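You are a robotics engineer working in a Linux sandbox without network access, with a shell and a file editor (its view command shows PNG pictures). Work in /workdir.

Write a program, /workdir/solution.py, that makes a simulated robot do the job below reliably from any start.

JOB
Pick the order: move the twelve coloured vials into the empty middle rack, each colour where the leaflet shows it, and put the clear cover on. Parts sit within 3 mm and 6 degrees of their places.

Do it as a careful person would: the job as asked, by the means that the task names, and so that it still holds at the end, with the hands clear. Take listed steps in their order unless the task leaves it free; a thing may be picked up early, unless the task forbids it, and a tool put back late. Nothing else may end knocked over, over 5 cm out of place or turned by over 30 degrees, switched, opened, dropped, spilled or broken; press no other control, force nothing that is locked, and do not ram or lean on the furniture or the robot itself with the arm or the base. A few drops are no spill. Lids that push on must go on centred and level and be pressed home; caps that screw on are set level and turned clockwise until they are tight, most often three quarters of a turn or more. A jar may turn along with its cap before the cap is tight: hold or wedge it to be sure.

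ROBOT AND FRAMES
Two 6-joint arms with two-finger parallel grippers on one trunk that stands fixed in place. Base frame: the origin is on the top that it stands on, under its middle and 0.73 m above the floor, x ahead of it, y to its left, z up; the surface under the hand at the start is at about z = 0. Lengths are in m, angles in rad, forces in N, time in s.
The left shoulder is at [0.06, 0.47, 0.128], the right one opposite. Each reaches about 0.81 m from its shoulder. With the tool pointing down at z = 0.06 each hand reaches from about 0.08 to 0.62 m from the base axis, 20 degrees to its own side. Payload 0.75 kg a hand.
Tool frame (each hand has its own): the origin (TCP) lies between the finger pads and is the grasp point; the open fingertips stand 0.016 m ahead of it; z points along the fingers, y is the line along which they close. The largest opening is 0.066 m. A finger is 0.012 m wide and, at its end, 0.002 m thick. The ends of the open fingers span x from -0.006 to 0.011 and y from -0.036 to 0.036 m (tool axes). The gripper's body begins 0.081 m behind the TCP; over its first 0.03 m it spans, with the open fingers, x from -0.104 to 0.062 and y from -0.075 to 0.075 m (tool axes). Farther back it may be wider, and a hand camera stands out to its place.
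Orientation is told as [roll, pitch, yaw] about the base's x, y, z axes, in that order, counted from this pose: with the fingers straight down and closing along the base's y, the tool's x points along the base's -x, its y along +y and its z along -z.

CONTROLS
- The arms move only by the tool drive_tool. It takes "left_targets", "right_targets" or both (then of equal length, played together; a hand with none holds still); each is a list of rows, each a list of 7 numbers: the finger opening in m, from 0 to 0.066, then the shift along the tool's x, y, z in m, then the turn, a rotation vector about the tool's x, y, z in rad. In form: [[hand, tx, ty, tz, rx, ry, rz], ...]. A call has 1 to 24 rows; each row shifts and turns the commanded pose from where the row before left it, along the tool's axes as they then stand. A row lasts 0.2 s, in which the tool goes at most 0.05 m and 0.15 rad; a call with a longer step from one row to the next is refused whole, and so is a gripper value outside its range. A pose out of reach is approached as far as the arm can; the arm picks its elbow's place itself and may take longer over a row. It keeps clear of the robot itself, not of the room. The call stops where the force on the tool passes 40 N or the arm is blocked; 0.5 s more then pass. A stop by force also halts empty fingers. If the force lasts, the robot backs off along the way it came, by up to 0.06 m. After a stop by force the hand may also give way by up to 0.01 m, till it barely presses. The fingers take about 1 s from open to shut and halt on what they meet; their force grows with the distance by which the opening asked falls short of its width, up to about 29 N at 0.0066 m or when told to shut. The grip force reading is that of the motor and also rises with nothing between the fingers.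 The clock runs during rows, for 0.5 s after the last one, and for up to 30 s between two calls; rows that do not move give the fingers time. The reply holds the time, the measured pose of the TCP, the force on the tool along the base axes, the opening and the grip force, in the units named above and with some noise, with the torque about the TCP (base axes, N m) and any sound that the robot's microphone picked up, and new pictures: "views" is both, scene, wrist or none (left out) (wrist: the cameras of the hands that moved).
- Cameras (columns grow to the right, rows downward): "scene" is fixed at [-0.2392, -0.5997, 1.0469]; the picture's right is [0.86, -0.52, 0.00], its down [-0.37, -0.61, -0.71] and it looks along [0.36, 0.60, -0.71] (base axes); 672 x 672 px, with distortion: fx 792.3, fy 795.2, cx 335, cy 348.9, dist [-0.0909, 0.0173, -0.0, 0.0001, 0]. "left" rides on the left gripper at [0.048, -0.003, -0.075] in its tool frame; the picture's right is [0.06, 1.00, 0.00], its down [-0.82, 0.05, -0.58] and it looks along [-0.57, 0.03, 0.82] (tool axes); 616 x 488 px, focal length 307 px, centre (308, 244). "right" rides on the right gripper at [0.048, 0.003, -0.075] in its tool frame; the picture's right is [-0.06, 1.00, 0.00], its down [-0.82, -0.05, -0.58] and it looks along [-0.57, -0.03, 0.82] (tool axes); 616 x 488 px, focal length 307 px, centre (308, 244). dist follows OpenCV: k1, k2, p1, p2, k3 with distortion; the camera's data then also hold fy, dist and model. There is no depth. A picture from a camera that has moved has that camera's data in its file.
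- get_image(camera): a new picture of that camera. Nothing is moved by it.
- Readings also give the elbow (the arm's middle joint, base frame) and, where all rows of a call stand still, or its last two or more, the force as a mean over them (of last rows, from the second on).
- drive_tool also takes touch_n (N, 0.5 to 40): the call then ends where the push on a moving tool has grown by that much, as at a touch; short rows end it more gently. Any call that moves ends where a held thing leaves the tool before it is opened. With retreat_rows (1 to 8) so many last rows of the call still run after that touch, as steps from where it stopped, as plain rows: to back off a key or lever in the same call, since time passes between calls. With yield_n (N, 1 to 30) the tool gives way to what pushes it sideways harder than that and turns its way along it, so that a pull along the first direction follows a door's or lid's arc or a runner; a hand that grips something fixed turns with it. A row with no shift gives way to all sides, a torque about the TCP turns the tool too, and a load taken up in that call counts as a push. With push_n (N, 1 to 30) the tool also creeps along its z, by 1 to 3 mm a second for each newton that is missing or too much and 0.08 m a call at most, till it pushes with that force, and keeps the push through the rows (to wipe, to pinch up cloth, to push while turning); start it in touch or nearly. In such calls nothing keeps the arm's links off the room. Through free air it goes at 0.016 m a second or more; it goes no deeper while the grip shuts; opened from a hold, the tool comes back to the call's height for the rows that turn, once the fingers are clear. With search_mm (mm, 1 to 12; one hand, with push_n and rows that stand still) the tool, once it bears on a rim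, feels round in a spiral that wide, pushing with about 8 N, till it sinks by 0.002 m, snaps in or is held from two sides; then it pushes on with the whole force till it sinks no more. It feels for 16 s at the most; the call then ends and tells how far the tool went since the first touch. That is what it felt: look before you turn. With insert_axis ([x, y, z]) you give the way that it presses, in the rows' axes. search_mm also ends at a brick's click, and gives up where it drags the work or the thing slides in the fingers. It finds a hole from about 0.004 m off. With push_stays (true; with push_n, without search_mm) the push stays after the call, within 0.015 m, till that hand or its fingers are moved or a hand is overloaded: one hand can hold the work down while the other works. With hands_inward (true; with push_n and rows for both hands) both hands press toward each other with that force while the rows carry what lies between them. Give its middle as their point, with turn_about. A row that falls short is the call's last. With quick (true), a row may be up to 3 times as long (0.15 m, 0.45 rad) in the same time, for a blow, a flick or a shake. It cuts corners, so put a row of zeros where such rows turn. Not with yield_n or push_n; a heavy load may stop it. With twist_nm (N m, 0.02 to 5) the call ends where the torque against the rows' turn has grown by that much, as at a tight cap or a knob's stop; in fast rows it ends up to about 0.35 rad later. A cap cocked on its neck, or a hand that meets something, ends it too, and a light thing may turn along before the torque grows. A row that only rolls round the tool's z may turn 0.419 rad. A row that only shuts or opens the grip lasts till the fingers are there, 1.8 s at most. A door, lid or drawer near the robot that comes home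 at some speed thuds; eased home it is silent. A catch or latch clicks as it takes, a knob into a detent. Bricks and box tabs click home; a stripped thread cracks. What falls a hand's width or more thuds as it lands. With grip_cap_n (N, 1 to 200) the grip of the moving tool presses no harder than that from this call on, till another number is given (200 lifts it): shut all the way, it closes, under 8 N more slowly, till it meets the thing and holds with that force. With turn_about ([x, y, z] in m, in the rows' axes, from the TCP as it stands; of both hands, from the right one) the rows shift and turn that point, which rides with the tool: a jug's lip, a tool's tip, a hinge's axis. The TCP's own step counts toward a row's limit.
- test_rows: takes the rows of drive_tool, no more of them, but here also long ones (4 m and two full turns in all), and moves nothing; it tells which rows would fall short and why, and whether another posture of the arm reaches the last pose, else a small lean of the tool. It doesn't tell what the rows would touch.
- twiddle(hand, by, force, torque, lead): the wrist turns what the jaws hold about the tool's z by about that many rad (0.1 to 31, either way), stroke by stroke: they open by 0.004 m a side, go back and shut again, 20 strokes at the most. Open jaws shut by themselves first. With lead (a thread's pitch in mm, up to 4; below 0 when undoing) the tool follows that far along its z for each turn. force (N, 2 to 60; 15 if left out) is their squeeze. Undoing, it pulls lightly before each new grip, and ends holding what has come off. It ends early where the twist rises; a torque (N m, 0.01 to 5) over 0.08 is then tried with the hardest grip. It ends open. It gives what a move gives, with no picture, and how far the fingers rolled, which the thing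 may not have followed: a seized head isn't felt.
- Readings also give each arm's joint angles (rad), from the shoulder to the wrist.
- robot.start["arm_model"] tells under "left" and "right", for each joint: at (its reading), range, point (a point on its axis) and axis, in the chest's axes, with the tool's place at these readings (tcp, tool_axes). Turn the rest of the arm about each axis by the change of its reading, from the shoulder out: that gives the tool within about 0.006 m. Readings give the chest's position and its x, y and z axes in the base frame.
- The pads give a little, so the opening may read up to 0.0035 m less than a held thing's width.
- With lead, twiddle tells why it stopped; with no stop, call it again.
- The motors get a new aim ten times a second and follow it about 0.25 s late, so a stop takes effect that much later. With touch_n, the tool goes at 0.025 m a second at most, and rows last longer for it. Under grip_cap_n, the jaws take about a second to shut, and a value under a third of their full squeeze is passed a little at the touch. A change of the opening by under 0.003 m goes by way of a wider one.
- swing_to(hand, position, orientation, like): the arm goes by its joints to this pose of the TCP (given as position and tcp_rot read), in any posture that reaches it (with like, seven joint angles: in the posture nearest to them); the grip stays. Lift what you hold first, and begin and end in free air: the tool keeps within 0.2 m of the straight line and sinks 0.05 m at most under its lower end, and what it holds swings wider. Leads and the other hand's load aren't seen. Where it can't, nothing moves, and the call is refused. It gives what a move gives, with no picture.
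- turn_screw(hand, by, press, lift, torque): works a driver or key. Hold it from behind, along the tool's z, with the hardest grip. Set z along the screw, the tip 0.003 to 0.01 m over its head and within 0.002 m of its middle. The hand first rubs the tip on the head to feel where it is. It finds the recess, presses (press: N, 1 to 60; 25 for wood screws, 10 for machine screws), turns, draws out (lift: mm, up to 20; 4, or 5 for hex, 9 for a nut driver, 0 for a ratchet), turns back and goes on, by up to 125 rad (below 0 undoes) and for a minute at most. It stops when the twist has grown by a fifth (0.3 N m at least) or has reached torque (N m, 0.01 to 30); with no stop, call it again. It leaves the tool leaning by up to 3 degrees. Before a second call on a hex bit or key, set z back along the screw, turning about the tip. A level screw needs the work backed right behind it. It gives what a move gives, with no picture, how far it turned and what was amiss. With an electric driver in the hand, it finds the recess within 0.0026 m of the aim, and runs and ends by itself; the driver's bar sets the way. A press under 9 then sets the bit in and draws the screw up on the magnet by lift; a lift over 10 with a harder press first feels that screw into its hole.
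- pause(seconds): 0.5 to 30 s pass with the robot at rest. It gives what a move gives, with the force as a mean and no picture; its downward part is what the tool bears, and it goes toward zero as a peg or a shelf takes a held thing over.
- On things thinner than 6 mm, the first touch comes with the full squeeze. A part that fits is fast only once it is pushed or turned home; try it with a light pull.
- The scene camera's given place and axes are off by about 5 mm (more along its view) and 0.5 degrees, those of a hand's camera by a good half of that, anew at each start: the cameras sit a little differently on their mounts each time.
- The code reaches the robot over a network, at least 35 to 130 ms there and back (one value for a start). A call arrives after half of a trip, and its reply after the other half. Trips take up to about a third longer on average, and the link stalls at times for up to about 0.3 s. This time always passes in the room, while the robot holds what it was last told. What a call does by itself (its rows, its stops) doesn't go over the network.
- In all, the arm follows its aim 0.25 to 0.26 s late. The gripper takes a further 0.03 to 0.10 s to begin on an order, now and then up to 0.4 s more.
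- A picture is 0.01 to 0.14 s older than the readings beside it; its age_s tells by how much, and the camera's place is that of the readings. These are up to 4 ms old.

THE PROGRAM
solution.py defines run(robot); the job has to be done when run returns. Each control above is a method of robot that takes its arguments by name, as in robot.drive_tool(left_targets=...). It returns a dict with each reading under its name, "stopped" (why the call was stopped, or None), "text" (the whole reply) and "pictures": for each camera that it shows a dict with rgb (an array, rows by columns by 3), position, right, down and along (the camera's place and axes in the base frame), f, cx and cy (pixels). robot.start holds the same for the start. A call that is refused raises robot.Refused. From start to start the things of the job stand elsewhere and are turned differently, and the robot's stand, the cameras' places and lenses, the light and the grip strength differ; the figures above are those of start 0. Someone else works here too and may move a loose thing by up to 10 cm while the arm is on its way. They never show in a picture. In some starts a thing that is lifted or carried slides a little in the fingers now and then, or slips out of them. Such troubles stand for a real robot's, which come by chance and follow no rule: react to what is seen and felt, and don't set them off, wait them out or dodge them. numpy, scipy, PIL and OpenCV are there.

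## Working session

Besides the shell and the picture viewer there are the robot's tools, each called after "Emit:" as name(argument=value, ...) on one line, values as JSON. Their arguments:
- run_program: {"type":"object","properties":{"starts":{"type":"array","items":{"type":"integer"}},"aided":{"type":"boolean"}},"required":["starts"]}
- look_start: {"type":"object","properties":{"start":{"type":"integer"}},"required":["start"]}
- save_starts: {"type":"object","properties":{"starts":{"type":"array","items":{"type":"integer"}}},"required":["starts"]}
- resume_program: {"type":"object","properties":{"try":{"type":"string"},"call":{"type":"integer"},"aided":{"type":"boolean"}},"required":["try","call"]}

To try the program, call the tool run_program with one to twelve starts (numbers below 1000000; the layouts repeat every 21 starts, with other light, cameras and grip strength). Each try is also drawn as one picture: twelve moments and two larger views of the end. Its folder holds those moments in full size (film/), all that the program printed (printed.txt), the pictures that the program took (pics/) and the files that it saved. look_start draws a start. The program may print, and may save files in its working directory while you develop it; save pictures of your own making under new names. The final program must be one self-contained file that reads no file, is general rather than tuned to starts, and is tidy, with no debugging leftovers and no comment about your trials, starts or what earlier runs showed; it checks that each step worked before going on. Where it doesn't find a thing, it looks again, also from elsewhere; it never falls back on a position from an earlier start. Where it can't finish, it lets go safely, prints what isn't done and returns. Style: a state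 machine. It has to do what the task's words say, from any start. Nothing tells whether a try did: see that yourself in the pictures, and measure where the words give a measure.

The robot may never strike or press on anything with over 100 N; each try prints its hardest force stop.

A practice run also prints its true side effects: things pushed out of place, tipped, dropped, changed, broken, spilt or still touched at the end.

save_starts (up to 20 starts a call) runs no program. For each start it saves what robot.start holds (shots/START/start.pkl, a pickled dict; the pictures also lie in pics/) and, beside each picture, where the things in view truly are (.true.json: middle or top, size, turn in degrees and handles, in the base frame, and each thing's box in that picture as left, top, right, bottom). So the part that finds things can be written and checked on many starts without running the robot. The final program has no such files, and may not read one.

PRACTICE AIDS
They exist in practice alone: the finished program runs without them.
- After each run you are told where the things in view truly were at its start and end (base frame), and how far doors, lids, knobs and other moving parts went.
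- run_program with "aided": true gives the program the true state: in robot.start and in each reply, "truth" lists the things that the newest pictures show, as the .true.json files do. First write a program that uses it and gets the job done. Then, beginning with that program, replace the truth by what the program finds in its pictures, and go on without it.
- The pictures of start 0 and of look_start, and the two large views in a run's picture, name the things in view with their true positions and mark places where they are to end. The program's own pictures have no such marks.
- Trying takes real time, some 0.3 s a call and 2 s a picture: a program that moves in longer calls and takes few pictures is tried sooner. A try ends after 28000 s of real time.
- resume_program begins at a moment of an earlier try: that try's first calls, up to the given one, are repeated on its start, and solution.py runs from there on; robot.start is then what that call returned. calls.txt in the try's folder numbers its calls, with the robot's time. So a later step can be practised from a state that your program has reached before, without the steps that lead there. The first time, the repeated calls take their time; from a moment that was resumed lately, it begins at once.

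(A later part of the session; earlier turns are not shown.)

```bash
cd /workdir && ls src exp tmp runs | head -150 && wc -l src/*.py && cat src/a_head.py src/b_view.py src/c_arm.py
```

```text
exp:
base.py
dbg.py
e1.py
e2.py
e3.py
e4.py
e5.py
e6.py
e7.py
h.py
keepout.py
kin.py
stop.py

runs:
003_start0
004_start3
004_start6
004_start9
005_start3
006_start0
007_start0
008_start0
008_start21
008_start42
009_start4
010_start0
010_start10
010_start11
010_start14
010_start15
010_start16
010_start17
010_start19
010_start2
010_start20
010_start7
010_start8
011_start1
011_start12
011_start13
011_start14
011_start18
011_start3
011_start5
011_start6
011_start8
011_start9
012_start5
012_start8
013_start1
013_start5
013_start8
014_start0
014_start1
014_start13
014_start14
014_start20
014_start8
015_start0
016_start105
016_start107
016_start108
016_start109
016_start111
016_start112
016_start114
016_start115
016_start116
016_start117
016_start120
016_start121
017_start210
017_start220
017_start221
017_start227
017_start228
017_start229

src:
a_head.py
b_view.py
c_arm.py
d_board.py
e_room.py
f_vials.py
g_leaflet.py
h_cover.py
i_plan.py
j_job.py

tmp:
a.png
b.png
cd.py
clips.py
col.py
cov.py
crop.py
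crops.py
cv.py
e1.py
ed.py
ekf.py
fb.py
fb2.py
fb3.py
fc.py
fc2.py
fc3.py
fingerfit.py
fl.py
fv.py
geo.py
held.pkl
held.py
ih.py
kinfit.py
ko.py
lag.py
lag2.py
leaf.py
lib.py
loc1.py
m0.png
m12.png
m18.png
m6.png
mounts.pkl
moved.py
o.png
pl.py
rect.py
res.py
seat.py
show.png
show.py
sl.py
sl2.py
sl3.py
src_v1
src_v2
src_v3
sumrun.py
t.py
t1.py
truth.py
vd.py
world_009_start4.pkl
   78 src/a_head.py
  248 src/b_view.py
  257 src/c_arm.py
   36 src/d_board.py
  143 src/e_room.py
  316 src/f_vials.py
  102 src/g_leaflet.py
   95 src/h_cover.py
  153 src/i_plan.py
  406 src/j_job.py
 1834 total
import itertools
from dataclasses import dataclass
from enum import Enum, auto

import cv2
import numpy as np
from scipy.optimize import linear_sum_assignment
from scipy.spatial.transform import Rotation

# ----------------------------------------------------------------------------------------------
# Sizes (m). The world frame is the picking board's: origin on the table under the middle rack,
# x towards the leaflet, z up.
# ----------------------------------------------------------------------------------------------
UP = np.array([0.0, 0.0, 1.0])
BOARD_HALF, BOARD_TOP = np.array([0.135, 0.310]), 0.008
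MAT_HALF = np.array([0.130, 0.305])
LABEL_CENTRE, LABEL_HALF = np.array([-0.0658, 0.0]), np.array([0.0066, 0.0352])
RACKS = np.array([[0.0, 0.0], [0.06, 0.20], [-0.06, 0.20], [0.06, -0.20]])  # the middle one first
RACK_HALF, RACK_LEDGE = np.array([0.0427, 0.0637]), 0.024
DECK_HALF, RACK_TOP = np.array([0.0387, 0.0598]), 0.033
CLIPS = (((0.0465, 0.0515), (0.0035, 0.0095)), ((0.0305, 0.0675), (0.0095, 0.0035)))  # centre, half size
WELL_GRID = np.array([[x, y] for x in (0.027, 0.0, -0.027) for y in (0.045, 0.015, -0.015, -0.045)])
WELLS = (RACKS[:, None] + WELL_GRID).reshape(-1, 2)  # 0..11: the middle rack, A1 to C4
WELL_HALF, WELL_CHAMFER, WELL_FLOOR = 0.0063, 0.0015, 0.011
VIAL_LENGTH, CAP_LENGTH, CAP_RADIUS, TUBE_RADIUS = 0.048, 0.014, 0.0065, 0.0061


def unit(v):
    return v / (np.linalg.norm(v, axis=-1, keepdims=True) + 1e-12)


def ramp(x, low, high):
    return np.clip((x - low) / (high - low), 0, 1)


def turn(rotvec):
    return Rotation.from_rotvec(rotvec).as_matrix()


def rotvec(matrix):
    return Rotation.from_matrix(matrix).as_rotvec()


def rot_z(angle):
    return turn(np.multiply.outer(angle, UP))


def rot_y(angle):
    return turn(np.multiply.outer(angle, [0.0, 1.0, 0.0]))


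@dataclass
class Pose:
    """A rigid placement: position p and axes R (as columns)."""
    p: np.ndarray
    R: np.ndarray

    def __matmul__(self, other):
        return Pose(self.p + self.R @ other.p, self.R @ other.R)

    def inverse(self):
        return Pose(-self.R.T @ self.p, self.R.T)

    def apply(self, points):
        return np.asarray(points) @ self.R.T + self.p

    def local(self, points):
        return (np.asarray(points) - self.p) @ self.R

    def shifted(self, shift):
        return Pose(self.p + shift, self.R)

    def nudged(self, step):
        """Shifted by step[:3] and turned on the spot by step[3:], both in the outer axes."""
        return Pose(self.p + step[:3], turn(step[3:]) @ self.R)

    def step_to(self, other):
        return np.r_[other.p - self.p, rotvec(other.R @ self.R.T)]


# ----------------------------------------------------------------------------------------------
# Pictures and edges
# ----------------------------------------------------------------------------------------------
def sample(image, uv):
    """The image's values at pixel positions of any shape (..., 2)."""
    flat = np.ascontiguousarray(uv, np.float32).reshape(-1, 2)
    count = len(flat)
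    flat = np.concatenate([flat, np.zeros((1024 - count % 1024, 2), np.float32)])
    values = cv2.remap(image, flat.reshape(-1, 1024, 2), None, cv2.INTER_LINEAR,
                       borderMode=cv2.BORDER_REPLICATE)
    return values.reshape(-1, *image.shape[2:])[:count].reshape(uv.shape[:-1] + image.shape[2:])


class View:
    """A picture, its lens and the camera's pose."""

    def __init__(self, picture):
        self.rgb = np.asarray(picture["rgb"], np.uint8)
        self.focal = np.array([picture["f"], picture.get("fy", picture["f"])], float)
        self.centre = np.array([picture["cx"], picture["cy"]]) - 0.5
        self.radial = np.asarray(picture.get("dist", (0.0, 0.0)), float)[:2]
        axes = np.stack([picture["right"], picture["down"], picture["along"]], axis=1)
        self.pose = Pose(np.array(picture["position"], float), turn(rotvec(axes)))
        self.free = np.ones(self.rgb.shape[:2], np.uint8)  # 0 where the hand hides the scene
        self.located, self.shades = False, None

    def project(self, points, pose=None):
        x = (pose or self.pose).local(points)
        flat = x[..., :2] / np.maximum(x[..., 2:], 1e-3)
        r2 = np.minimum((flat ** 2).sum(-1, keepdims=True), 2.0)
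        return flat * (1 + self.radial[0] * r2 + self.radial[1] * r2 ** 2) * self.focal + self.centre

    def ray(self, uv):
        flat = (np.asarray(uv, float) - self.centre) / self.focal
        r2 = (flat ** 2).sum(-1, keepdims=True)
        flat = flat / (1 + self.radial[0] * r2 + self.radial[1] * r2 ** 2)
        return unit(np.concatenate([flat, np.ones_like(r2)], -1)) @ self.pose.R.T

    def on_level(self, uv, height):
        ray = self.ray(uv)
        return self.pose.p + ray * (height - self.pose.p[2]) / np.minimum(ray[..., 2:], -1e-3)

    def shows(self, uv, margin=3):
        rows, columns = self.free.shape
        inside = (uv >= margin).all(-1) & (uv[..., 0] < columns - margin) & (uv[..., 1] < rows - margin)
        at = np.clip(uv, 0, (columns - 1, rows - 1)).astype(int)
        return inside & (self.free[at[..., 1], at[..., 0]] > 0)

    def faces(self, point):
        """Whether it shows the point from near by and from above."""
        sight = point - self.pose.p
        return self.shows(self.project(point)) and np.linalg.norm(sight) < 0.4 and unit(sight)[2] < -0.5

    def hide(self, points, margin):
        """Marks what lies behind a convex body as hidden."""
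        hull = cv2.convexHull(np.clip(self.project(points), -3000, 3000).astype(np.int32))
        cv2.fillConvexPoly(self.free, hull, 0)
        cv2.polylines(self.free, [hull], True, 0, 2 * margin + 1)

    def pixel_jacobian(self, points):
        """How the points' pixels move as the camera is nudged: (n, 2, 6)."""
        base = self.project(points)
        return np.stack([self.project(points, self.pose.nudged(1e-6 * e)) - base for e in np.eye(6)], -1) / 1e-6


def log_colour(rgb):
    return np.log(np.asarray(rgb, np.float32) + 14.0)


def blueness(rgb):
    log = log_colour(rgb)
    return log[..., 2] - np.maximum(log[..., 1], log[..., 0])


def greenness(rgb):
    return log_colour(rgb) @ np.float32([-0.5, 1.0, -0.5])


def edge_profiles(image, a, b, normal, reach, along=5):
    """Values across each pixel segment a-b, from -reach to reach along its normal."""
    middle = a[:, None] + np.linspace(0.1, 0.9, along)[:, None] * (b - a)[:, None]
    grid = middle[:, None] + np.arange(-reach, reach + 1)[:, None, None] * normal[:, None, None]
    return sample(image, grid).mean(2)


def peak_offsets(strength, sharp):
    """Per row, the best peak of strength: its sub-pixel offset from the middle (by sharp) and height."""
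    rows = np.arange(len(strength))
    at = strength[:, 2:-2].argmax(1) + 2
    height = strength[rows, at]
    at += sharp[rows[:, None], at[:, None] + [-1, 0, 1]].argmax(1) - 1
    left, top, right = (sharp[rows, at + k] for k in (-1, 0, 1))
    fine = np.clip(0.5 * (left - right) / np.minimum(left - 2 * top + right, -1e-6), -0.7, 0.7)
    return at + fine - (strength.shape[1] - 1) / 2, height


def outward_normals(a, b, outside):
    direction = unit(b - a)
    normal = np.stack([-direction[:, 1], direction[:, 0]], 1)
    return normal * np.sign(((outside - a) * normal).sum(1, keepdims=True))


def robust_step(jacobian, offsets, weights, information, pull, scale):
    """Least squares jacobian @ step = offsets that ignores outliers, drawn towards pull by a prior."""
    step = np.zeros(jacobian.shape[1])
    for width in (3 * scale, 2 * scale, scale, scale):
        w = weights / (1 + ((offsets - jacobian @ step) / width) ** 2) ** 2
        gained = jacobian.T * w @ jacobian
        step = np.linalg.solve(gained + information, jacobian.T @ (w * offsets) + information @ pull)
    return step, gained


# ----------------------------------------------------------------------------------------------
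# Where a camera is, from the edges of the racks and the board
# ----------------------------------------------------------------------------------------------
OUTLINE, WELL_RIM, MAT_EDGE, LABEL_EDGE = ALL_EDGES = range(4)
SIDES = ((0, 1), (0, -1), (1, 1), (1, -1))  # axis and sign of a rectangle's sides


def board_edges(eye):
    """Short pieces of the edges seen from eye: both ends, a point outside, and the kind."""
    pieces = []

    def add(centre, axis, sign, out, height, half, count, kind):
        piece = np.zeros((count, 10))
        cuts = np.linspace(-half, half, count + 1) + centre[1 - axis]
        piece[:, [axis, 3 + axis, 6 + axis]] = centre[axis] + sign * np.array([out, out, out + 0.003])
        piece[:, [1 - axis, 4 - axis, 7 - axis]] = np.stack([cuts[:-1], cuts[1:], cuts[:-1]], 1)
        piece[:, [2, 5, 8, 9]] = height, height, height, kind
        pieces.append(piece)

    for axis, sign in SIDES:
        def bearing(centre, out, height):
            return (out - sign * (eye[axis] - centre[axis])) / (eye[2] - height)

        for centre in RACKS:
            out, height, half = max(
                (DECK_HALF[axis], RACK_TOP - 0.0003, DECK_HALF[1 - axis] - 0.003),
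                (RACK_HALF[axis], RACK_LEDGE, DECK_HALF[1 - axis] - 0.003),
                (RACK_HALF[axis], BOARD_TOP, RACK_HALF[1 - axis] - 0.024),
                key=lambda edge: bearing(centre, edge[0], edge[1]))
            add(centre, axis, sign, out, height, half, round(half / 0.005), OUTLINE)
        for centre in WELLS:
            out, height = min((WELL_HALF, RACK_TOP - WELL_CHAMFER), (WELL_HALF + WELL_CHAMFER, RACK_TOP),
                              key=lambda edge: bearing(centre, *edge))
            add(centre, axis, sign, out, height, 0.0055, 1, WELL_RIM)
        add((0, 0), axis, sign, MAT_HALF[axis], BOARD_TOP + 0.0003, MAT_HALF[1 - axis] - 0.008,
            round(MAT_HALF[1 - axis] / 0.01), MAT_EDGE)
        add(LABEL_CENTRE, axis, sign, LABEL_HALF[axis], BOARD_TOP, LABEL_HALF[1 - axis] - 0.001,
            round(LABEL_HALF[1 - axis] / 0.006), LABEL_EDGE)
    pieces = np.concatenate(pieces)
    return pieces[:, 0:3], pieces[:, 3:6], pieces[:, 6:9], pieces[:, 9].astype(int)


def edge_strengths(colours, kind):
    """How much each step along the colour profiles looks like an edge of its kind, and its sharp form."""
    def fall(values, gap):
        padded = np.pad(values, ((0, 0), (gap, gap)), "edge")
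        return padded[:, :-2 * gap] - padded[:, 2 * gap:]

    blue, green, light = blueness(colours), greenness(colours), log_colour(colours[..., 2])
    inside, outside = np.roll(blue, 2, axis=1), np.roll(blue, -2, axis=1)
    warm = log_colour(colours[..., 0]) - light
    plain_blue = colours[..., 2] - colours[..., 1]
    strengths = (fall(blue, 1) / 0.3 * np.clip((inside - 0.15) / 0.2, 0, 1) * np.clip((0.6 - outside) / 0.2, 0, 1),
                 -fall(light, 1) / 0.4 * np.clip((outside - 0.2) / 0.2, 0, 1) * np.clip((inside - 0.25) / 0.2, 0, 1),
                 fall(green, 1) / 0.1 * np.clip((np.roll(green, 2, axis=1) - 0.03) / 0.05, 0, 1),
                 fall(warm, 1) / 0.3 * np.clip((np.roll(warm, 2, axis=1) - 0.15) / 0.2, 0, 1))
    sharps = (fall(plain_blue, 1), -fall(colours[..., 2], 1), fall(colours @ [-0.5, 1.0, -0.5], 1),
              fall(colours[..., 0] - colours[..., 2], 1))
    return np.choose(kind[:, None], strengths), np.choose(kind[:, None], sharps)


def behind_vials(eye, points, vials):
    """Whether the points are hidden from eye by the upright vials at (x, y, top)."""
    hidden = np.zeros(len(points), bool)
    for x, y, top in vials:
        far = (eye[:2] - points[:, :2]) * np.clip((top - points[:, 2:]) / (eye[2] - points[:, 2:]), 0, 1)
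        to = np.array([x, y]) - points[:, :2]
        share = np.clip((to * far).sum(1) / ((far ** 2).sum(1) + 1e-12), 0, 1)
        hidden |= np.linalg.norm(to - share[:, None] * far, axis=1) < CAP_RADIUS + 0.001
    return hidden


def measure_edges(view, image, reach, vials, kinds):
    a3, b3, outside, kind = board_edges(view.pose.p)
    a, b, middle = view.project(a3), view.project(b3), (a3 + b3) / 2
    normal = outward_normals(a, b, view.project(outside))
    use = np.isin(kind, kinds) & (view.pose.local(middle)[:, 2] > 0.03) & (np.linalg.norm(b - a, axis=1) > 4)
    use &= unit(view.pose.p - middle)[:, 2] > 0.35
    for end, side in itertools.product((a, b), (-3, 3)):
        use &= view.shows(end + side * normal, 1)
    use[use] = ~behind_vials(view.pose.p, middle[use], vials)
    colours = edge_profiles(image, a[use], b[use], normal[use], reach + 2)
    strength, sharp = edge_strengths(colours, kind[use])
    jacobian = np.einsum("ni,nij->nj", normal[use], view.pixel_jacobian(middle[use]))
    return strength, sharp, jacobian, kind[use], middle[use]


def locate_camera(view, spread, vials=()):
    """Corrects view.pose, given as off by the covariance spread. Returns the information gained or None."""
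    guess, image = view.pose, view.rgb.astype(np.float32)
    information = np.linalg.inv(spread)
    strength, _, jacobian, _, _ = measure_edges(view, image, 2, vials, ALL_EDGES)
    if len(jacobian) < 10:
        return None
    reach = int(np.clip(3 * np.percentile(np.sqrt(((jacobian @ spread) * jacobian).sum(1)), 80), 6, 70))
    kinds = (OUTLINE, MAT_EDGE, LABEL_EDGE) if reach > 14 else ALL_EDGES
    strength, _, jacobian, _, _ = measure_edges(view, image, reach, vials, kinds)
< truncated lines 452-478 >
...t32), np.ones((1, int(blur) * 2 + 1))), (0, 1), blur / 2)
        wide[:, [0, -1]] = 0.1
        tries = np.repeat(pool, 3000 // len(pool), axis=0)
        tries = np.concatenate([pool, tries + rng.standard_normal(tries.shape) @ scatter.T])
        at = np.clip(np.rint(tries @ moves.T).astype(int) + half, 0, 2 * half)
        score = wide[rows, at].sum(1) - 0.3 * (tries ** 2).sum(1)
        pool = tries[np.argsort(-score)[:30]]
        scatter = np.linalg.cholesky(np.linalg.inv(
            moves.T @ moves / (len(moves) * (0.4 * blur) ** 2) + 4 * np.eye(len(spread))))
        blur *= 0.7
    return root @ pool[0]


# ----------------------------------------------------------------------------------------------
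# An arm: its kinematics, their calibration from the pictures, and its moves
# ----------------------------------------------------------------------------------------------
TOOL_DOWN = np.diag([-1.0, 1.0, -1.0])
UPPER_ARM, FOREARM, HAND, ELBOW_SET = 0.30594, 0.3, 0.1997, 0.1974
JOINT_LOW = np.array([-2.9, -1.0, 0.30, -2.2, 0.30, -2.85])
JOINT_HIGH = np.array([2.9, 1.36, 2.65, 2.2, 2.12, 2.85])
JOINT_RESERVE, STRETCHED = 0.07, 0.18  # how far a move may pass those limits; the elbow's least angle
JOINT_SLACK = np.array([0.0025, 0.014, 0.006, 0.0025, 0.0035, 0.003])  # half the dead band that friction makes
DRAG = {-1: 5.5, 1: 8.5}  # the most force (N) that friction feigns on the way down and up
FINGERTIP = np.array([0.0033, 0.0, 0.016])  # the middle between the fingertips, in the tool frame
WIDE_OPEN = 0.066
# Doubt about: the board's place (6), joint zeros (6), joint sag (5), the tool on the wrist (6).
CALIBRATION_DOUBT = np.r_[0.016, 0.016, 0.001, 0.002, 0.002, 0.02, 0.025, 0.015, 0.025, 0.06, 0.03, 0.05,
                          [0.01] * 5, [0.001] * 3, [0.005] * 3]
LOCAL_DOUBT = np.r_[[0.0006] * 3, [0.003] * 3]


class Trouble(Exception):
    """A step did not work; the state machine decides how to go on."""


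class OutOfReach(Trouble):
    """An arm cannot get to a pose; it has touched nothing."""


def finger_section(depth, opening, side):
    """The four corners of a finger's cross-section at some depth behind its tip (tool frame)."""
    inner, outer = opening / 2 + 0.103 * depth, opening / 2 + 0.002 + 0.428 * depth
    return np.array([[x, side * y, FINGERTIP[2] - depth]
                     for x in (0.0082 + 0.203 * depth, -0.0016 - 0.367 * depth) for y in (inner, outer)])


def forward(q):
    """Position and axes of the tool, and the elbow, relative to the shoulder; q is (..., 6)."""
    upper = rot_z(q[..., 0]) @ rot_y(q[..., 1])
    fore = upper @ rot_y(q[..., 2])
    axes = fore @ rot_z(q[..., 3]) @ rot_y(q[..., 4]) @ rot_z(q[..., 5])
    elbow = upper[..., 2] * UPPER_ARM
    return elbow + fore[..., 2] * FOREARM + axes[..., 2] * HAND, axes, elbow


def backward(position, axes):
    """Joint angles for a tool pose relative to the shoulder; a stretched elbow where it is out of reach."""
    wrist = position - axes[..., 2] * HAND
    waist = np.arctan2(wrist[..., 1], wrist[..., 0])
    cosine = ((wrist ** 2).sum(-1) - UPPER_ARM ** 2 - FOREARM ** 2) / (2 * UPPER_ARM * FOREARM)
    elbow = np.arccos(np.clip(cosine, -1, np.cos(STRETCHED)))
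    shoulder = (np.arctan2(np.hypot(wrist[..., 0], wrist[..., 1]), wrist[..., 2])
                - np.arctan2(FOREARM * np.sin(elbow), UPPER_ARM + FOREARM * np.cos(elbow)))
    m = np.swapaxes(rot_z(waist) @ rot_y(shoulder + elbow), -1, -2) @ axes
    return np.stack([waist, shoulder, elbow, np.arctan2(m[..., 1, 2], m[..., 0, 2]),
                     np.arccos(np.clip(m[..., 2, 2], -1, 1)), np.arctan2(m[..., 2, 1], -m[..., 2, 0])], -1)


def joint_margin(q):
    return np.minimum(q - JOINT_LOW, JOINT_HIGH - q).min(-1)


def joint_errors(calibration, q):
    """How far the joints truly are from their readings: a zero each, and sag under gravity."""
    slope = q[..., 1] + q[..., 2]
    sag = calibration[12:17]
    errors = np.zeros(q.shape) + calibration[6:12]
    errors[..., 1] += sag[0] * np.sin(q[..., 1]) + sag[1] * np.sin(slope)
    errors[..., 2] += sag[2] * np.sin(slope)
    errors[..., 3] += sag[3] * np.sin(slope) * np.sin(q[..., 3]) * np.sin(q[..., 4])
    errors[..., 4] += sag[4] * (np.cos(slope) * np.sin(q[..., 4]) + np.sin(slope) * np.cos(q[..., 3]) * np.cos(q[..., 4]))
    return errors


class Arm:
    def __init__(self, robot, side):
        self.robot, self.side = robot, side
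        self.shoulder = np.array(robot.start["chest position"]) + robot.start["arm_model"][side]["point"][1]
        self.start_from(None)
        self.read(robot.start)
        self.command, self.slack, self.opening = self.q.copy(), np.zeros(6), WIDE_OPEN
        self.mount = self.reading.inverse() @ View(robot.start["pictures"][side]).pose
        self.failures = []  # tool poses that did not work out

    def start_from(self, base):
        """Starts the calibration anew, with the robot's base at this pose in the world."""
        self.base = base
        self.calibration, self.doubt = np.zeros(len(CALIBRATION_DOUBT)), np.diag(CALIBRATION_DOUBT ** 2)
        self.local = np.zeros(6)  # what the calibration missed at the last picture

    def read(self, reply):
        self.time, self.pictures = reply["time"], dict(reply.get("pictures") or {})
        axes = Rotation.from_euler("xyz", reply[f"{self.side}_tcp_rot"]).as_matrix() @ TOOL_DOWN
        self.reading = Pose(np.array(reply[f"{self.side}_position"], float), axes)
        self.q = backward(self.reading.p - self.shoulder, axes)
        self.width, self.force = reply[f"{self.side}_opening"], reply[f"{self.side}_wrist_force"]

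    # -- where the tool truly is --------------------------------------------------------------
    def frames(self, calibration=None):
        """The shoulder in the world, and the tool on the wrist."""
        x = self.calibration if calibration is None else calibration
        return (Pose(x[:3], turn(x[3:6])) @ self.base @ Pose(self.shoulder, np.eye(3)),
                Pose(x[17:20], turn(x[20:23])))

    def modelled(self, q, calibration=None):
        x = self.calibration if calibration is None else calibration
        shoulder, on_wrist = self.frames(x)
        return shoulder @ Pose(*forward(q + joint_errors(x, q))[:2]) @ on_wrist

    @property
    def tool(self):
        return self.modelled(self.q).nudged(self.local)

    def joints_for(self, position, axes):
        """The readings at which the tool truly has these poses (one or many)."""
        shoulder, on_wrist = self.frames()
        axes = turn(-self.local[3:]) @ axes @ on_wrist.R.T
        true = backward(shoulder.local(position - self.local[:3] - axes @ on_wrist.p), shoulder.R.T @ axes)
        return true - joint_errors(self.calibration, true - joint_errors(self.calibration, true))

    def links(self, q):
        """Tool positions, tool axes and elbows in the world for many readings."""
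        shoulder, on_wrist = self.frames()
        position, axes, elbow = forward(q + joint_errors(self.calibration, q))
        return (shoulder.apply(position + axes @ on_wrist.p) + self.local[:3],
                turn(self.local[3:]) @ shoulder.R @ axes @ on_wrist.R, shoulder.apply(elbow))

    # -- seeing -------------------------------------------------------------------------------
    def picture(self):
        """The hand camera's view, from the last reply if that holds one."""
        picture = self.pictures.pop(self.side, None)
        view = View(picture or self.robot.get_image(camera=self.side)["pictures"][self.side])
        view.q, view.width = self.q, self.width
        return view

    def mask_fingers(self, view):
        view.pose = self.mount
        for side in (-1, 1):
            view.hide(np.concatenate([finger_section(d, view.width, side) for d in (0, 0.078)]), 3)
            view.hide([[x, side * (view.width / 2 + y), z] for y in (0.006, 0.037)
                       for x, z in ((0.024, -0.042), (0.027, -0.05), (0.024, -0.06), (-0.03, -0.066))], 3)

    def locate(self, view, vials):
        """Corrects the view by the board's edges, and the calibration by the view."""
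        self.mask_fingers(view)
        tool = self.modelled(view.q)
        jacobian = np.stack([tool.step_to(self.modelled(view.q, self.calibration + 1e-6 * e)) / 1e-6
                             for e in np.eye(len(self.calibration))], 1)
        spread = jacobian @ self.doubt @ jacobian.T + np.diag(LOCAL_DOUBT ** 2)
        lever = np.eye(6)
        lever[:3, 3:] = np.cross(np.eye(3), tool.R @ self.mount.p).T
        view.pose = tool @ self.mount
        gained = locate_camera(view, lever @ spread @ lever.T, vials)
        self.local = np.zeros(6)
        if gained is None:
            return False
        true = view.pose @ self.mount.inverse()
        left = np.linalg.inv(np.linalg.inv(spread) + lever.T @ gained @ lever / 2)
        gain = self.doubt @ jacobian.T @ np.linalg.inv(spread)
        view.innovation = tool.step_to(true)
        self.calibration = self.calibration + gain @ tool.step_to(true)
        self.doubt = self.doubt - gain @ (spread - left) @ gain.T + np.diag((0.004 * CALIBRATION_DOUBT) ** 2)
        self.local = self.modelled(view.q).step_to(true)
        return True

    def calibrate_mount(self, views):
        """Finds how the camera sits on the hand from the open fingers' edges in some of its pictures."""
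        light = np.sort([view.rgb.max(2) for view in views], axis=0)[-2].astype(np.float32)
        view, given, pieces = views[0], self.mount, []
        for side in (-1, 1):
            tip, middle, root = (finger_section(d, self.width, side) for d in (0, 0.03, 0.045))
            for a, b, out, count in ((tip[0], tip[2], (0, -side, 0), 2), (tip[2], root[2], (0, -side, 0), 10),
                                     (tip[1], middle[1], (1, side, 0), 10)):
                cuts = a + np.linspace(0.12, 0.9, count + 1)[:, None] * (b - a)
                pieces.append(np.stack([cuts[:-1], cuts[1:], cuts[:-1] + 0.002 * np.array(out)], 1))
        pieces = np.concatenate(pieces)
        spread = np.diag(np.r_[[0.003] * 3, [0.004] * 3] ** 2)
        view.pose = given
        for reach, scale in ((50, None), (8, 2.0), (4, 0.8), (4, 0.5)):
            a, b, outside = (view.project(pieces[:, k]) for k in range(3))
            normal = outward_normals(a, b, outside)
            values = edge_profiles(light, a, b, normal, reach)
            before, after = values[:, :-2], values[:, 2:]
            strength = np.log((after + 10) / (before + 10)) * (np.roll(before, 2, axis=1) < 90)
            jacobian = np.einsum("ni,nij->nj", normal, view.pixel_jacobian(pieces[:, :2].mean(1)))
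            if scale is None:
                step = best_nudge(np.clip(strength, 0, 1), jacobian, spread)
            else:
                offsets, height = peak_offsets(strength, after - before)
                step, _ = robust_step(jacobian, offsets, 4.0 * (height > 0.4), np.linalg.inv(spread),
                                      view.pose.step_to(given), scale)
            view.pose = view.pose.nudged(step)
        if ((height > 0.4) & (np.abs(offsets) < 1)).mean() > 0.5:
            self.mount = view.pose

    # -- moving -------------------------------------------------------------------------------
    def follow(self, path, look=False, take_up=True):
        """Drives through the joint readings in path, taking up the joints' slack on the way."""
        rows, start, at, slack = [], self.q, self.q, self.slack
        before = first = self.command
        pose = Pose(*forward(before)[:2])
        for k, q in enumerate(path):
            ahead = path[min(k + 2, len(path) - 1)] - at
            share = take_up * np.clip(np.abs(ahead) / (0.5 * JOINT_SLACK), 0, 1) ** 2
            slack, at = slack + share * (np.sign(ahead) * JOINT_SLACK - slack), q
            aim = first + q - start + slack - self.slack
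            whole = pose.step_to(Pose(*forward(aim)[:2]))
            parts = int(max(np.linalg.norm(whole[:3]) / 0.045, np.linalg.norm(whole[3:]) / 0.14)) + 1
            for part in range(1, parts + 1):
                after = Pose(*forward(before + (aim - before) * part / parts)[:2])
                step, pose = pose.inverse() @ after, after
                rows.append([float(v) for v in (self.opening, *step.p, *rotvec(step.R))])
            before = aim
        rows += [[float(self.opening)] + [0.0] * 6] * look
        for k in range(0, len(rows), 24):
            views = "wrist" if look and k + 24 >= len(rows) else "none"
            reply = self.robot.drive_tool(**{f"{self.side}_targets": rows[k:k + 24]}, views=views)
            self.read(reply)
            if reply["stopped"] or "out of reach" in reply["text"]:
                self.command, self.slack = self.q.copy(), np.zeros(6)
                raise Trouble(reply["stopped"]) if reply["stopped"] else OutOfReach(f"the {self.side} arm falls short")
        if np.abs(path - start).max() < 0.1:
            slack = slack + path[-1] - self.q
            moved = self.q - start
            slack = np.where(np.abs(moved) > 0.004, (slack + np.sign(moved) * JOINT_SLACK) / 2, slack)
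        self.command, self.slack = before, slack

    def move(self, target, pace=0.012, look=False, take_up=True, exact=True):
        """Goes to target in a straight line or, if it need not be exact, as near to that as the joints let it."""
        start = self.tool
        step = start.step_to(target)
        count = int(max(np.linalg.norm(step[:3]) / pace, np.linalg.norm(step[3:]) / 0.08)) + 1
        shares = np.arange(1, count + 1)[:, None] / count
        path = self.joints_for(start.p + shares * step[:3], turn(shares * step[3:]) @ start.R)
        reserve = max(JOINT_RESERVE, -joint_margin(self.q))
        if exact and joint_margin(path).min() < -reserve - 0.01:
            raise OutOfReach(f"the {self.side} arm cannot follow that line")
        self.follow(np.clip(path, JOINT_LOW - 2 * reserve, JOINT_HIGH + reserve), look, take_up)

    def creep(self, target, point=FINGERTIP, stride=0.003):
        """Goes down or up to target in short steps that each steer a point of the tool back onto its line.
        Stops where it feels more than friction. Returns how far it stayed short."""
        def rest():
            return target.apply(point)[2] - self.tool.apply(point)[2]

        way, strain = 1 if rest() > 0 else -1, 0.0
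        for count in range(int(abs(rest()) / stride) + 9):
            if way * rest() < 0.0007 or strain > 4:
                break
            step = way * min(abs(rest()), stride / 2 if strain else stride)
            self.move(target.shifted((step - rest()) * UP), take_up=count == 0 and way > 0)
            excess = -way * self.force[2] - DRAG[way]
            strain = strain + excess if excess > 0 else 0.0
        return max(way * rest(), 0.0)

    def grip(self, opening, look=False):
        self.opening = opening
        self.follow(self.q[None], look)
```

```bash
cd /workdir && cat src/d_board.py src/e_room.py
```

```text
# ----------------------------------------------------------------------------------------------
# Finding the board
# ----------------------------------------------------------------------------------------------
def grid(xs, ys, height):
    x, y = np.meshgrid(xs, ys, indexing="ij")
    return np.stack([x, y, np.full_like(x, height)], -1)


def within(points, centres, half):
    """Whether the points lie over any of the rectangles with these centres."""
    return (np.abs(points[..., None, :2] - np.reshape(centres, (-1, 2))) < half).all(-1).any(-1)


def find_board(views):
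    """The robot's base in the board's frame, from views in the base frame; None if no board shows."""
    cell, best = 0.004, (0.0, None)
    shape = grid(np.arange(-40, 41) * cell, np.arange(-85, 86) * cell, 0.0)
    racks, mat = within(shape, RACKS, RACK_HALF), within(shape, (0, 0), MAT_HALF)
    layers = ((RACK_TOP - 0.005, racks - 0.5 * ~racks, lambda rgb: blueness(rgb) > 0.4),
              (BOARD_TOP, 0.5 * (mat & ~racks) - 1.0 * ~mat, lambda rgb: greenness(rgb) > 0.06))
    masks = [[test(cv2.blur(view.rgb, (3, 3))).astype(np.float32) for view in views] for _, _, test in layers]
    xs, ys = np.arange(0.0, 0.7, cell), np.arange(-0.7, 0.7, cell)
    for yaw in np.radians(np.arange(-24, 25, 1.5)):
        score = 0
        for (height, wanted, _), layer in zip(layers, masks):
            points = grid(xs, ys, height) @ rot_z(yaw).T
            pixels = [view.project(points) for view in views]
            seen = np.max([sample(mask, uv) * view.shows(uv) for view, mask, uv in zip(views, layer, pixels)], axis=0)
            score = score + cv2.matchTemplate(seen, wanted.astype(np.float32), cv2.TM_CCORR)
        i, j = np.unravel_index(score.argmax(), score.shape)
        if score[i, j] > best[0]:
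            best = (score[i, j], Pose(rot_z(yaw) @ [xs[i + 40], ys[j + 85], 0.0], rot_z(yaw)))
    find_board.score = best[0] / racks.sum()
    return best[1].inverse() if best[0] > 0.7 * racks.sum() else None


# ----------------------------------------------------------------------------------------------
# Room for the hands
# ----------------------------------------------------------------------------------------------
TRAVEL_HEIGHT = 0.074  # the lowest point of a hand and its load on the way


@dataclass
class Solid:
    """A box, or a cylinder about its z axis, to keep away from."""
    pose: Pose
    half: tuple
    is_round: bool = False
    margin: float = 0.002

    @property
    def top(self):
        return self.pose.p[2] + np.abs(self.pose.R[2]) @ self.half

    def distance(self, points):
        local = np.abs(self.pose.local(points))
        if self.is_round:
            local = np.stack([np.hypot(local[..., 0], local[..., 1]), local[..., 2]], -1)
        out = local - self.half[-local.shape[-1]:]
        return np.linalg.norm(np.maximum(out, 0), axis=-1) + np.minimum(out.max(-1), 0)


def upright(centre, half, top, **options):
    """A solid on the table that reaches up to top."""
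    return Solid(Pose(np.r_[centre[:2], top - 0.5], np.eye(3)), (*half, 0.5), **options)


def fixtures(base):
    """The table, the board with its racks, the camera post and the arms' bases."""
    solids = [upright((0, 0), (2.0, 2.0), 0.0, margin=-0.001), upright((0, 0), BOARD_HALF, BOARD_TOP, margin=-0.001),
              upright(base.p, (0.055, 0.055), 0.12, is_round=True, margin=0.01),
              upright(base.apply([-0.03, 0, 0]), (0.06, 0.06), 0.8, is_round=True, margin=0.01)]
    for centre in RACKS:
        solids += [upright(centre, RACK_HALF + 0.007, 0.015, margin=0.0), upright(centre, RACK_HALF, RACK_TOP)]
    return solids + [upright(base.apply([0.06, y, 0]), (0.1, 0.1), 0.09, is_round=True) for y in (-0.47, 0.47)]


def hand_spheres(opening):
    """Spheres (x, y, z, radius) that outline a hand, in the tool frame."""
    spheres = []
    for side in (-1, 1):
        for depth in (0, 0.005, 0.011, 0.018, 0.026, 0.035, 0.046, 0.058):
            corners = finger_section(depth, opening, side)
            for share in np.linspace(0, 1, 3 + int(depth / 0.02)):
                spheres += [[*point, 0.05 * depth] for point in corners[:2] + share * (corners[2:] - corners[:2])]
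        spheres += [[x, side * (opening / 2 + y), z, 0.01] for x in (-0.02, 0, 0.02) for y in (0.015, 0.031)
                    for z in (-0.05, -0.068)]
    spheres += [[x, y, -0.091, 0.014] for x in (-0.03, 0.01, 0.052) for y in np.linspace(-0.065, 0.065, 9)]
    spheres += [[x, y, -0.104, 0.014] for x in (-0.094, -0.07, -0.05) for y in (-0.017, 0, 0.017)]
    spheres += [[0.05, 0, -0.08, 0.014], [-0.08, 0, -0.13, 0.035], [0, 0, -0.14, 0.05], [0, 0, -HAND, 0.045]]
    return np.array(spheres)


def place_spheres(spheres, positions, axes):
    return positions[:, None] + spheres[:, :3] @ np.swapaxes(axes, 1, 2)


def clearance(solids, spheres, positions, axes, enough=0.02):
    """For many tool poses, how much room the spheres have beyond the solids' margins."""
    points, room = place_spheres(spheres, positions, axes), np.full(len(positions), enough)
    for solid in solids:
        near = solid.distance(positions) < 0.3
        which = np.nonzero(near[:, None] & (points[..., 2] - spheres[:, 3] < solid.top + enough))
        np.minimum.at(room, which[0], solid.distance(points[which]) - spheres[which[1], 3] - solid.margin)
    return room


def arm_clearance(arm, solids, spheres, q):
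    """For many joint readings, how much room the hand's spheres have, and the forearm beside tall things."""
    positions, axes, elbows = arm.links(q)
    forearm = elbows + np.linspace(0, 1, 7)[:, None, None] * (positions - axes[..., 2] * HAND - elbows)
    rooms = [solid.distance(forearm).min(0) - 0.04 - solid.margin for solid in solids if solid.top > 0.15]
    return np.min(rooms + [clearance(solids, spheres, positions, axes)], axis=0)


def tool_axes(yaw, tilt):
    """The fingers point down, tilted towards the heading yaw; they close across that heading."""
    return rot_z(yaw) @ rot_y(-np.asarray(tilt)) @ TOOL_DOWN


def raised(pose, spheres, height=TRAVEL_HEIGHT):
    """The pose, lifted if need be until the spheres are above height."""
    return pose.shifted(max(height - (pose.apply(spheres[:, :3])[:, 2] - spheres[:, 3]).min(), 0) * UP)


def rate_poses(arm, solids, spheres, positions, axes, lift=0.06):
    """How good tool poses are to come down to, by room and by the joints' ease; -inf where they won't do."""
    rating = np.full(len(positions), -np.inf)
    q = arm.joints_for(positions, axes)
    able = np.flatnonzero(joint_margin(q) > 0)
    if len(able) == 0:
        return rating
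    positions, axes, q = positions[able], axes[able], q[able]
    ease = np.minimum(joint_margin(q), joint_margin(arm.joints_for(positions + lift * UP, axes)))
    room = arm_clearance(arm, solids, spheres, q)
    value = -3 * np.exp(-room / 0.003) - np.exp(-ease / 0.15) - 0.08 * np.abs(q[:, 5]) - 0.15 * np.abs(q[:, 3])
    guarded = upright(arm.frames()[0].p, (0.1, 0.1), 0.135, is_round=True)  # the robot keeps its hand out of about this
    value -= 5 * ramp(clearance([guarded], spheres, positions, axes), 0.014, -0.016)
    for pose in arm.failures:
        value -= 3 * (np.linalg.norm((positions - pose.p)[:, :2], axis=1) < 0.02) * ((axes * pose.R).sum((1, 2)) > 2.95)
    rating[able] = np.where((room > 0) & (ease > 0), value, -np.inf)
    return rating


def rise_clear(arm, spheres, look=False, height=TRAVEL_HEIGHT):
    above = raised(arm.tool, spheres, height)
    if above.p[2] > arm.tool.p[2] + 0.003:
        arm.move(above, look=look, exact=False)


def travel(arm, target, solids, spheres, look=False):
    """Goes up to travel height and across, to target or to a pose above it."""
    rise_clear(arm, spheres)
    end = raised(target, spheres)
    goal = arm.joints_for(end.p, end.R)
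    shares = np.linspace(0, 1, int(np.abs(goal - arm.q).max() / 0.07) + 3)[:, None]
    bulge, best = np.abs(np.sin(np.pi * shares)) ** 0.7, (-np.inf, None)
    for swing, arch in itertools.product((0, 0.2, 0.45), (0, 0.05, 0.1, 0.17, 0.25, 0.35, 0.5)):
        path = arm.q + shares * (goal - arm.q) - bulge * [swing * np.sign(arm.q[0] + goal[0]), arch, 0, 0, 0, 0]
        room = arm_clearance(arm, solids, spheres, path)
        if room[1:].min() > best[0] + 0.0005:
            best = (room[1:].min(), path[1:])
        if best[0] > min(0.009, room[-1] - 0.002):
            break
    if best[0] < min(room[0], 0) - 0.002:
        raise OutOfReach("there is no free way")
    arm.follow(best[1], look)


def viewpoint(arm, point, distance, solids, spheres, heading=0.0):
    """A pose from which the hand's camera sees point, facing that heading if it can; None if there is none."""
    yaws, tilts = (a.ravel() for a in np.meshgrid(np.radians(np.arange(-180, 180, 15)), np.radians(np.arange(-20, 51, 10))))
    axes = tool_axes(yaws, tilts)
    positions = point - axes @ (arm.mount.p + distance * unit(np.array([-0.25, 0.0, 1.0])))
    rating = rate_poses(arm, solids, spheres, positions, axes, 0.0) + np.cos(yaws - heading) - 2 * np.abs(tilts + 0.1)
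    best = rating.argmax()
    return Pose(positions[best], axes[best]) if np.isfinite(rating[best]) else None
```

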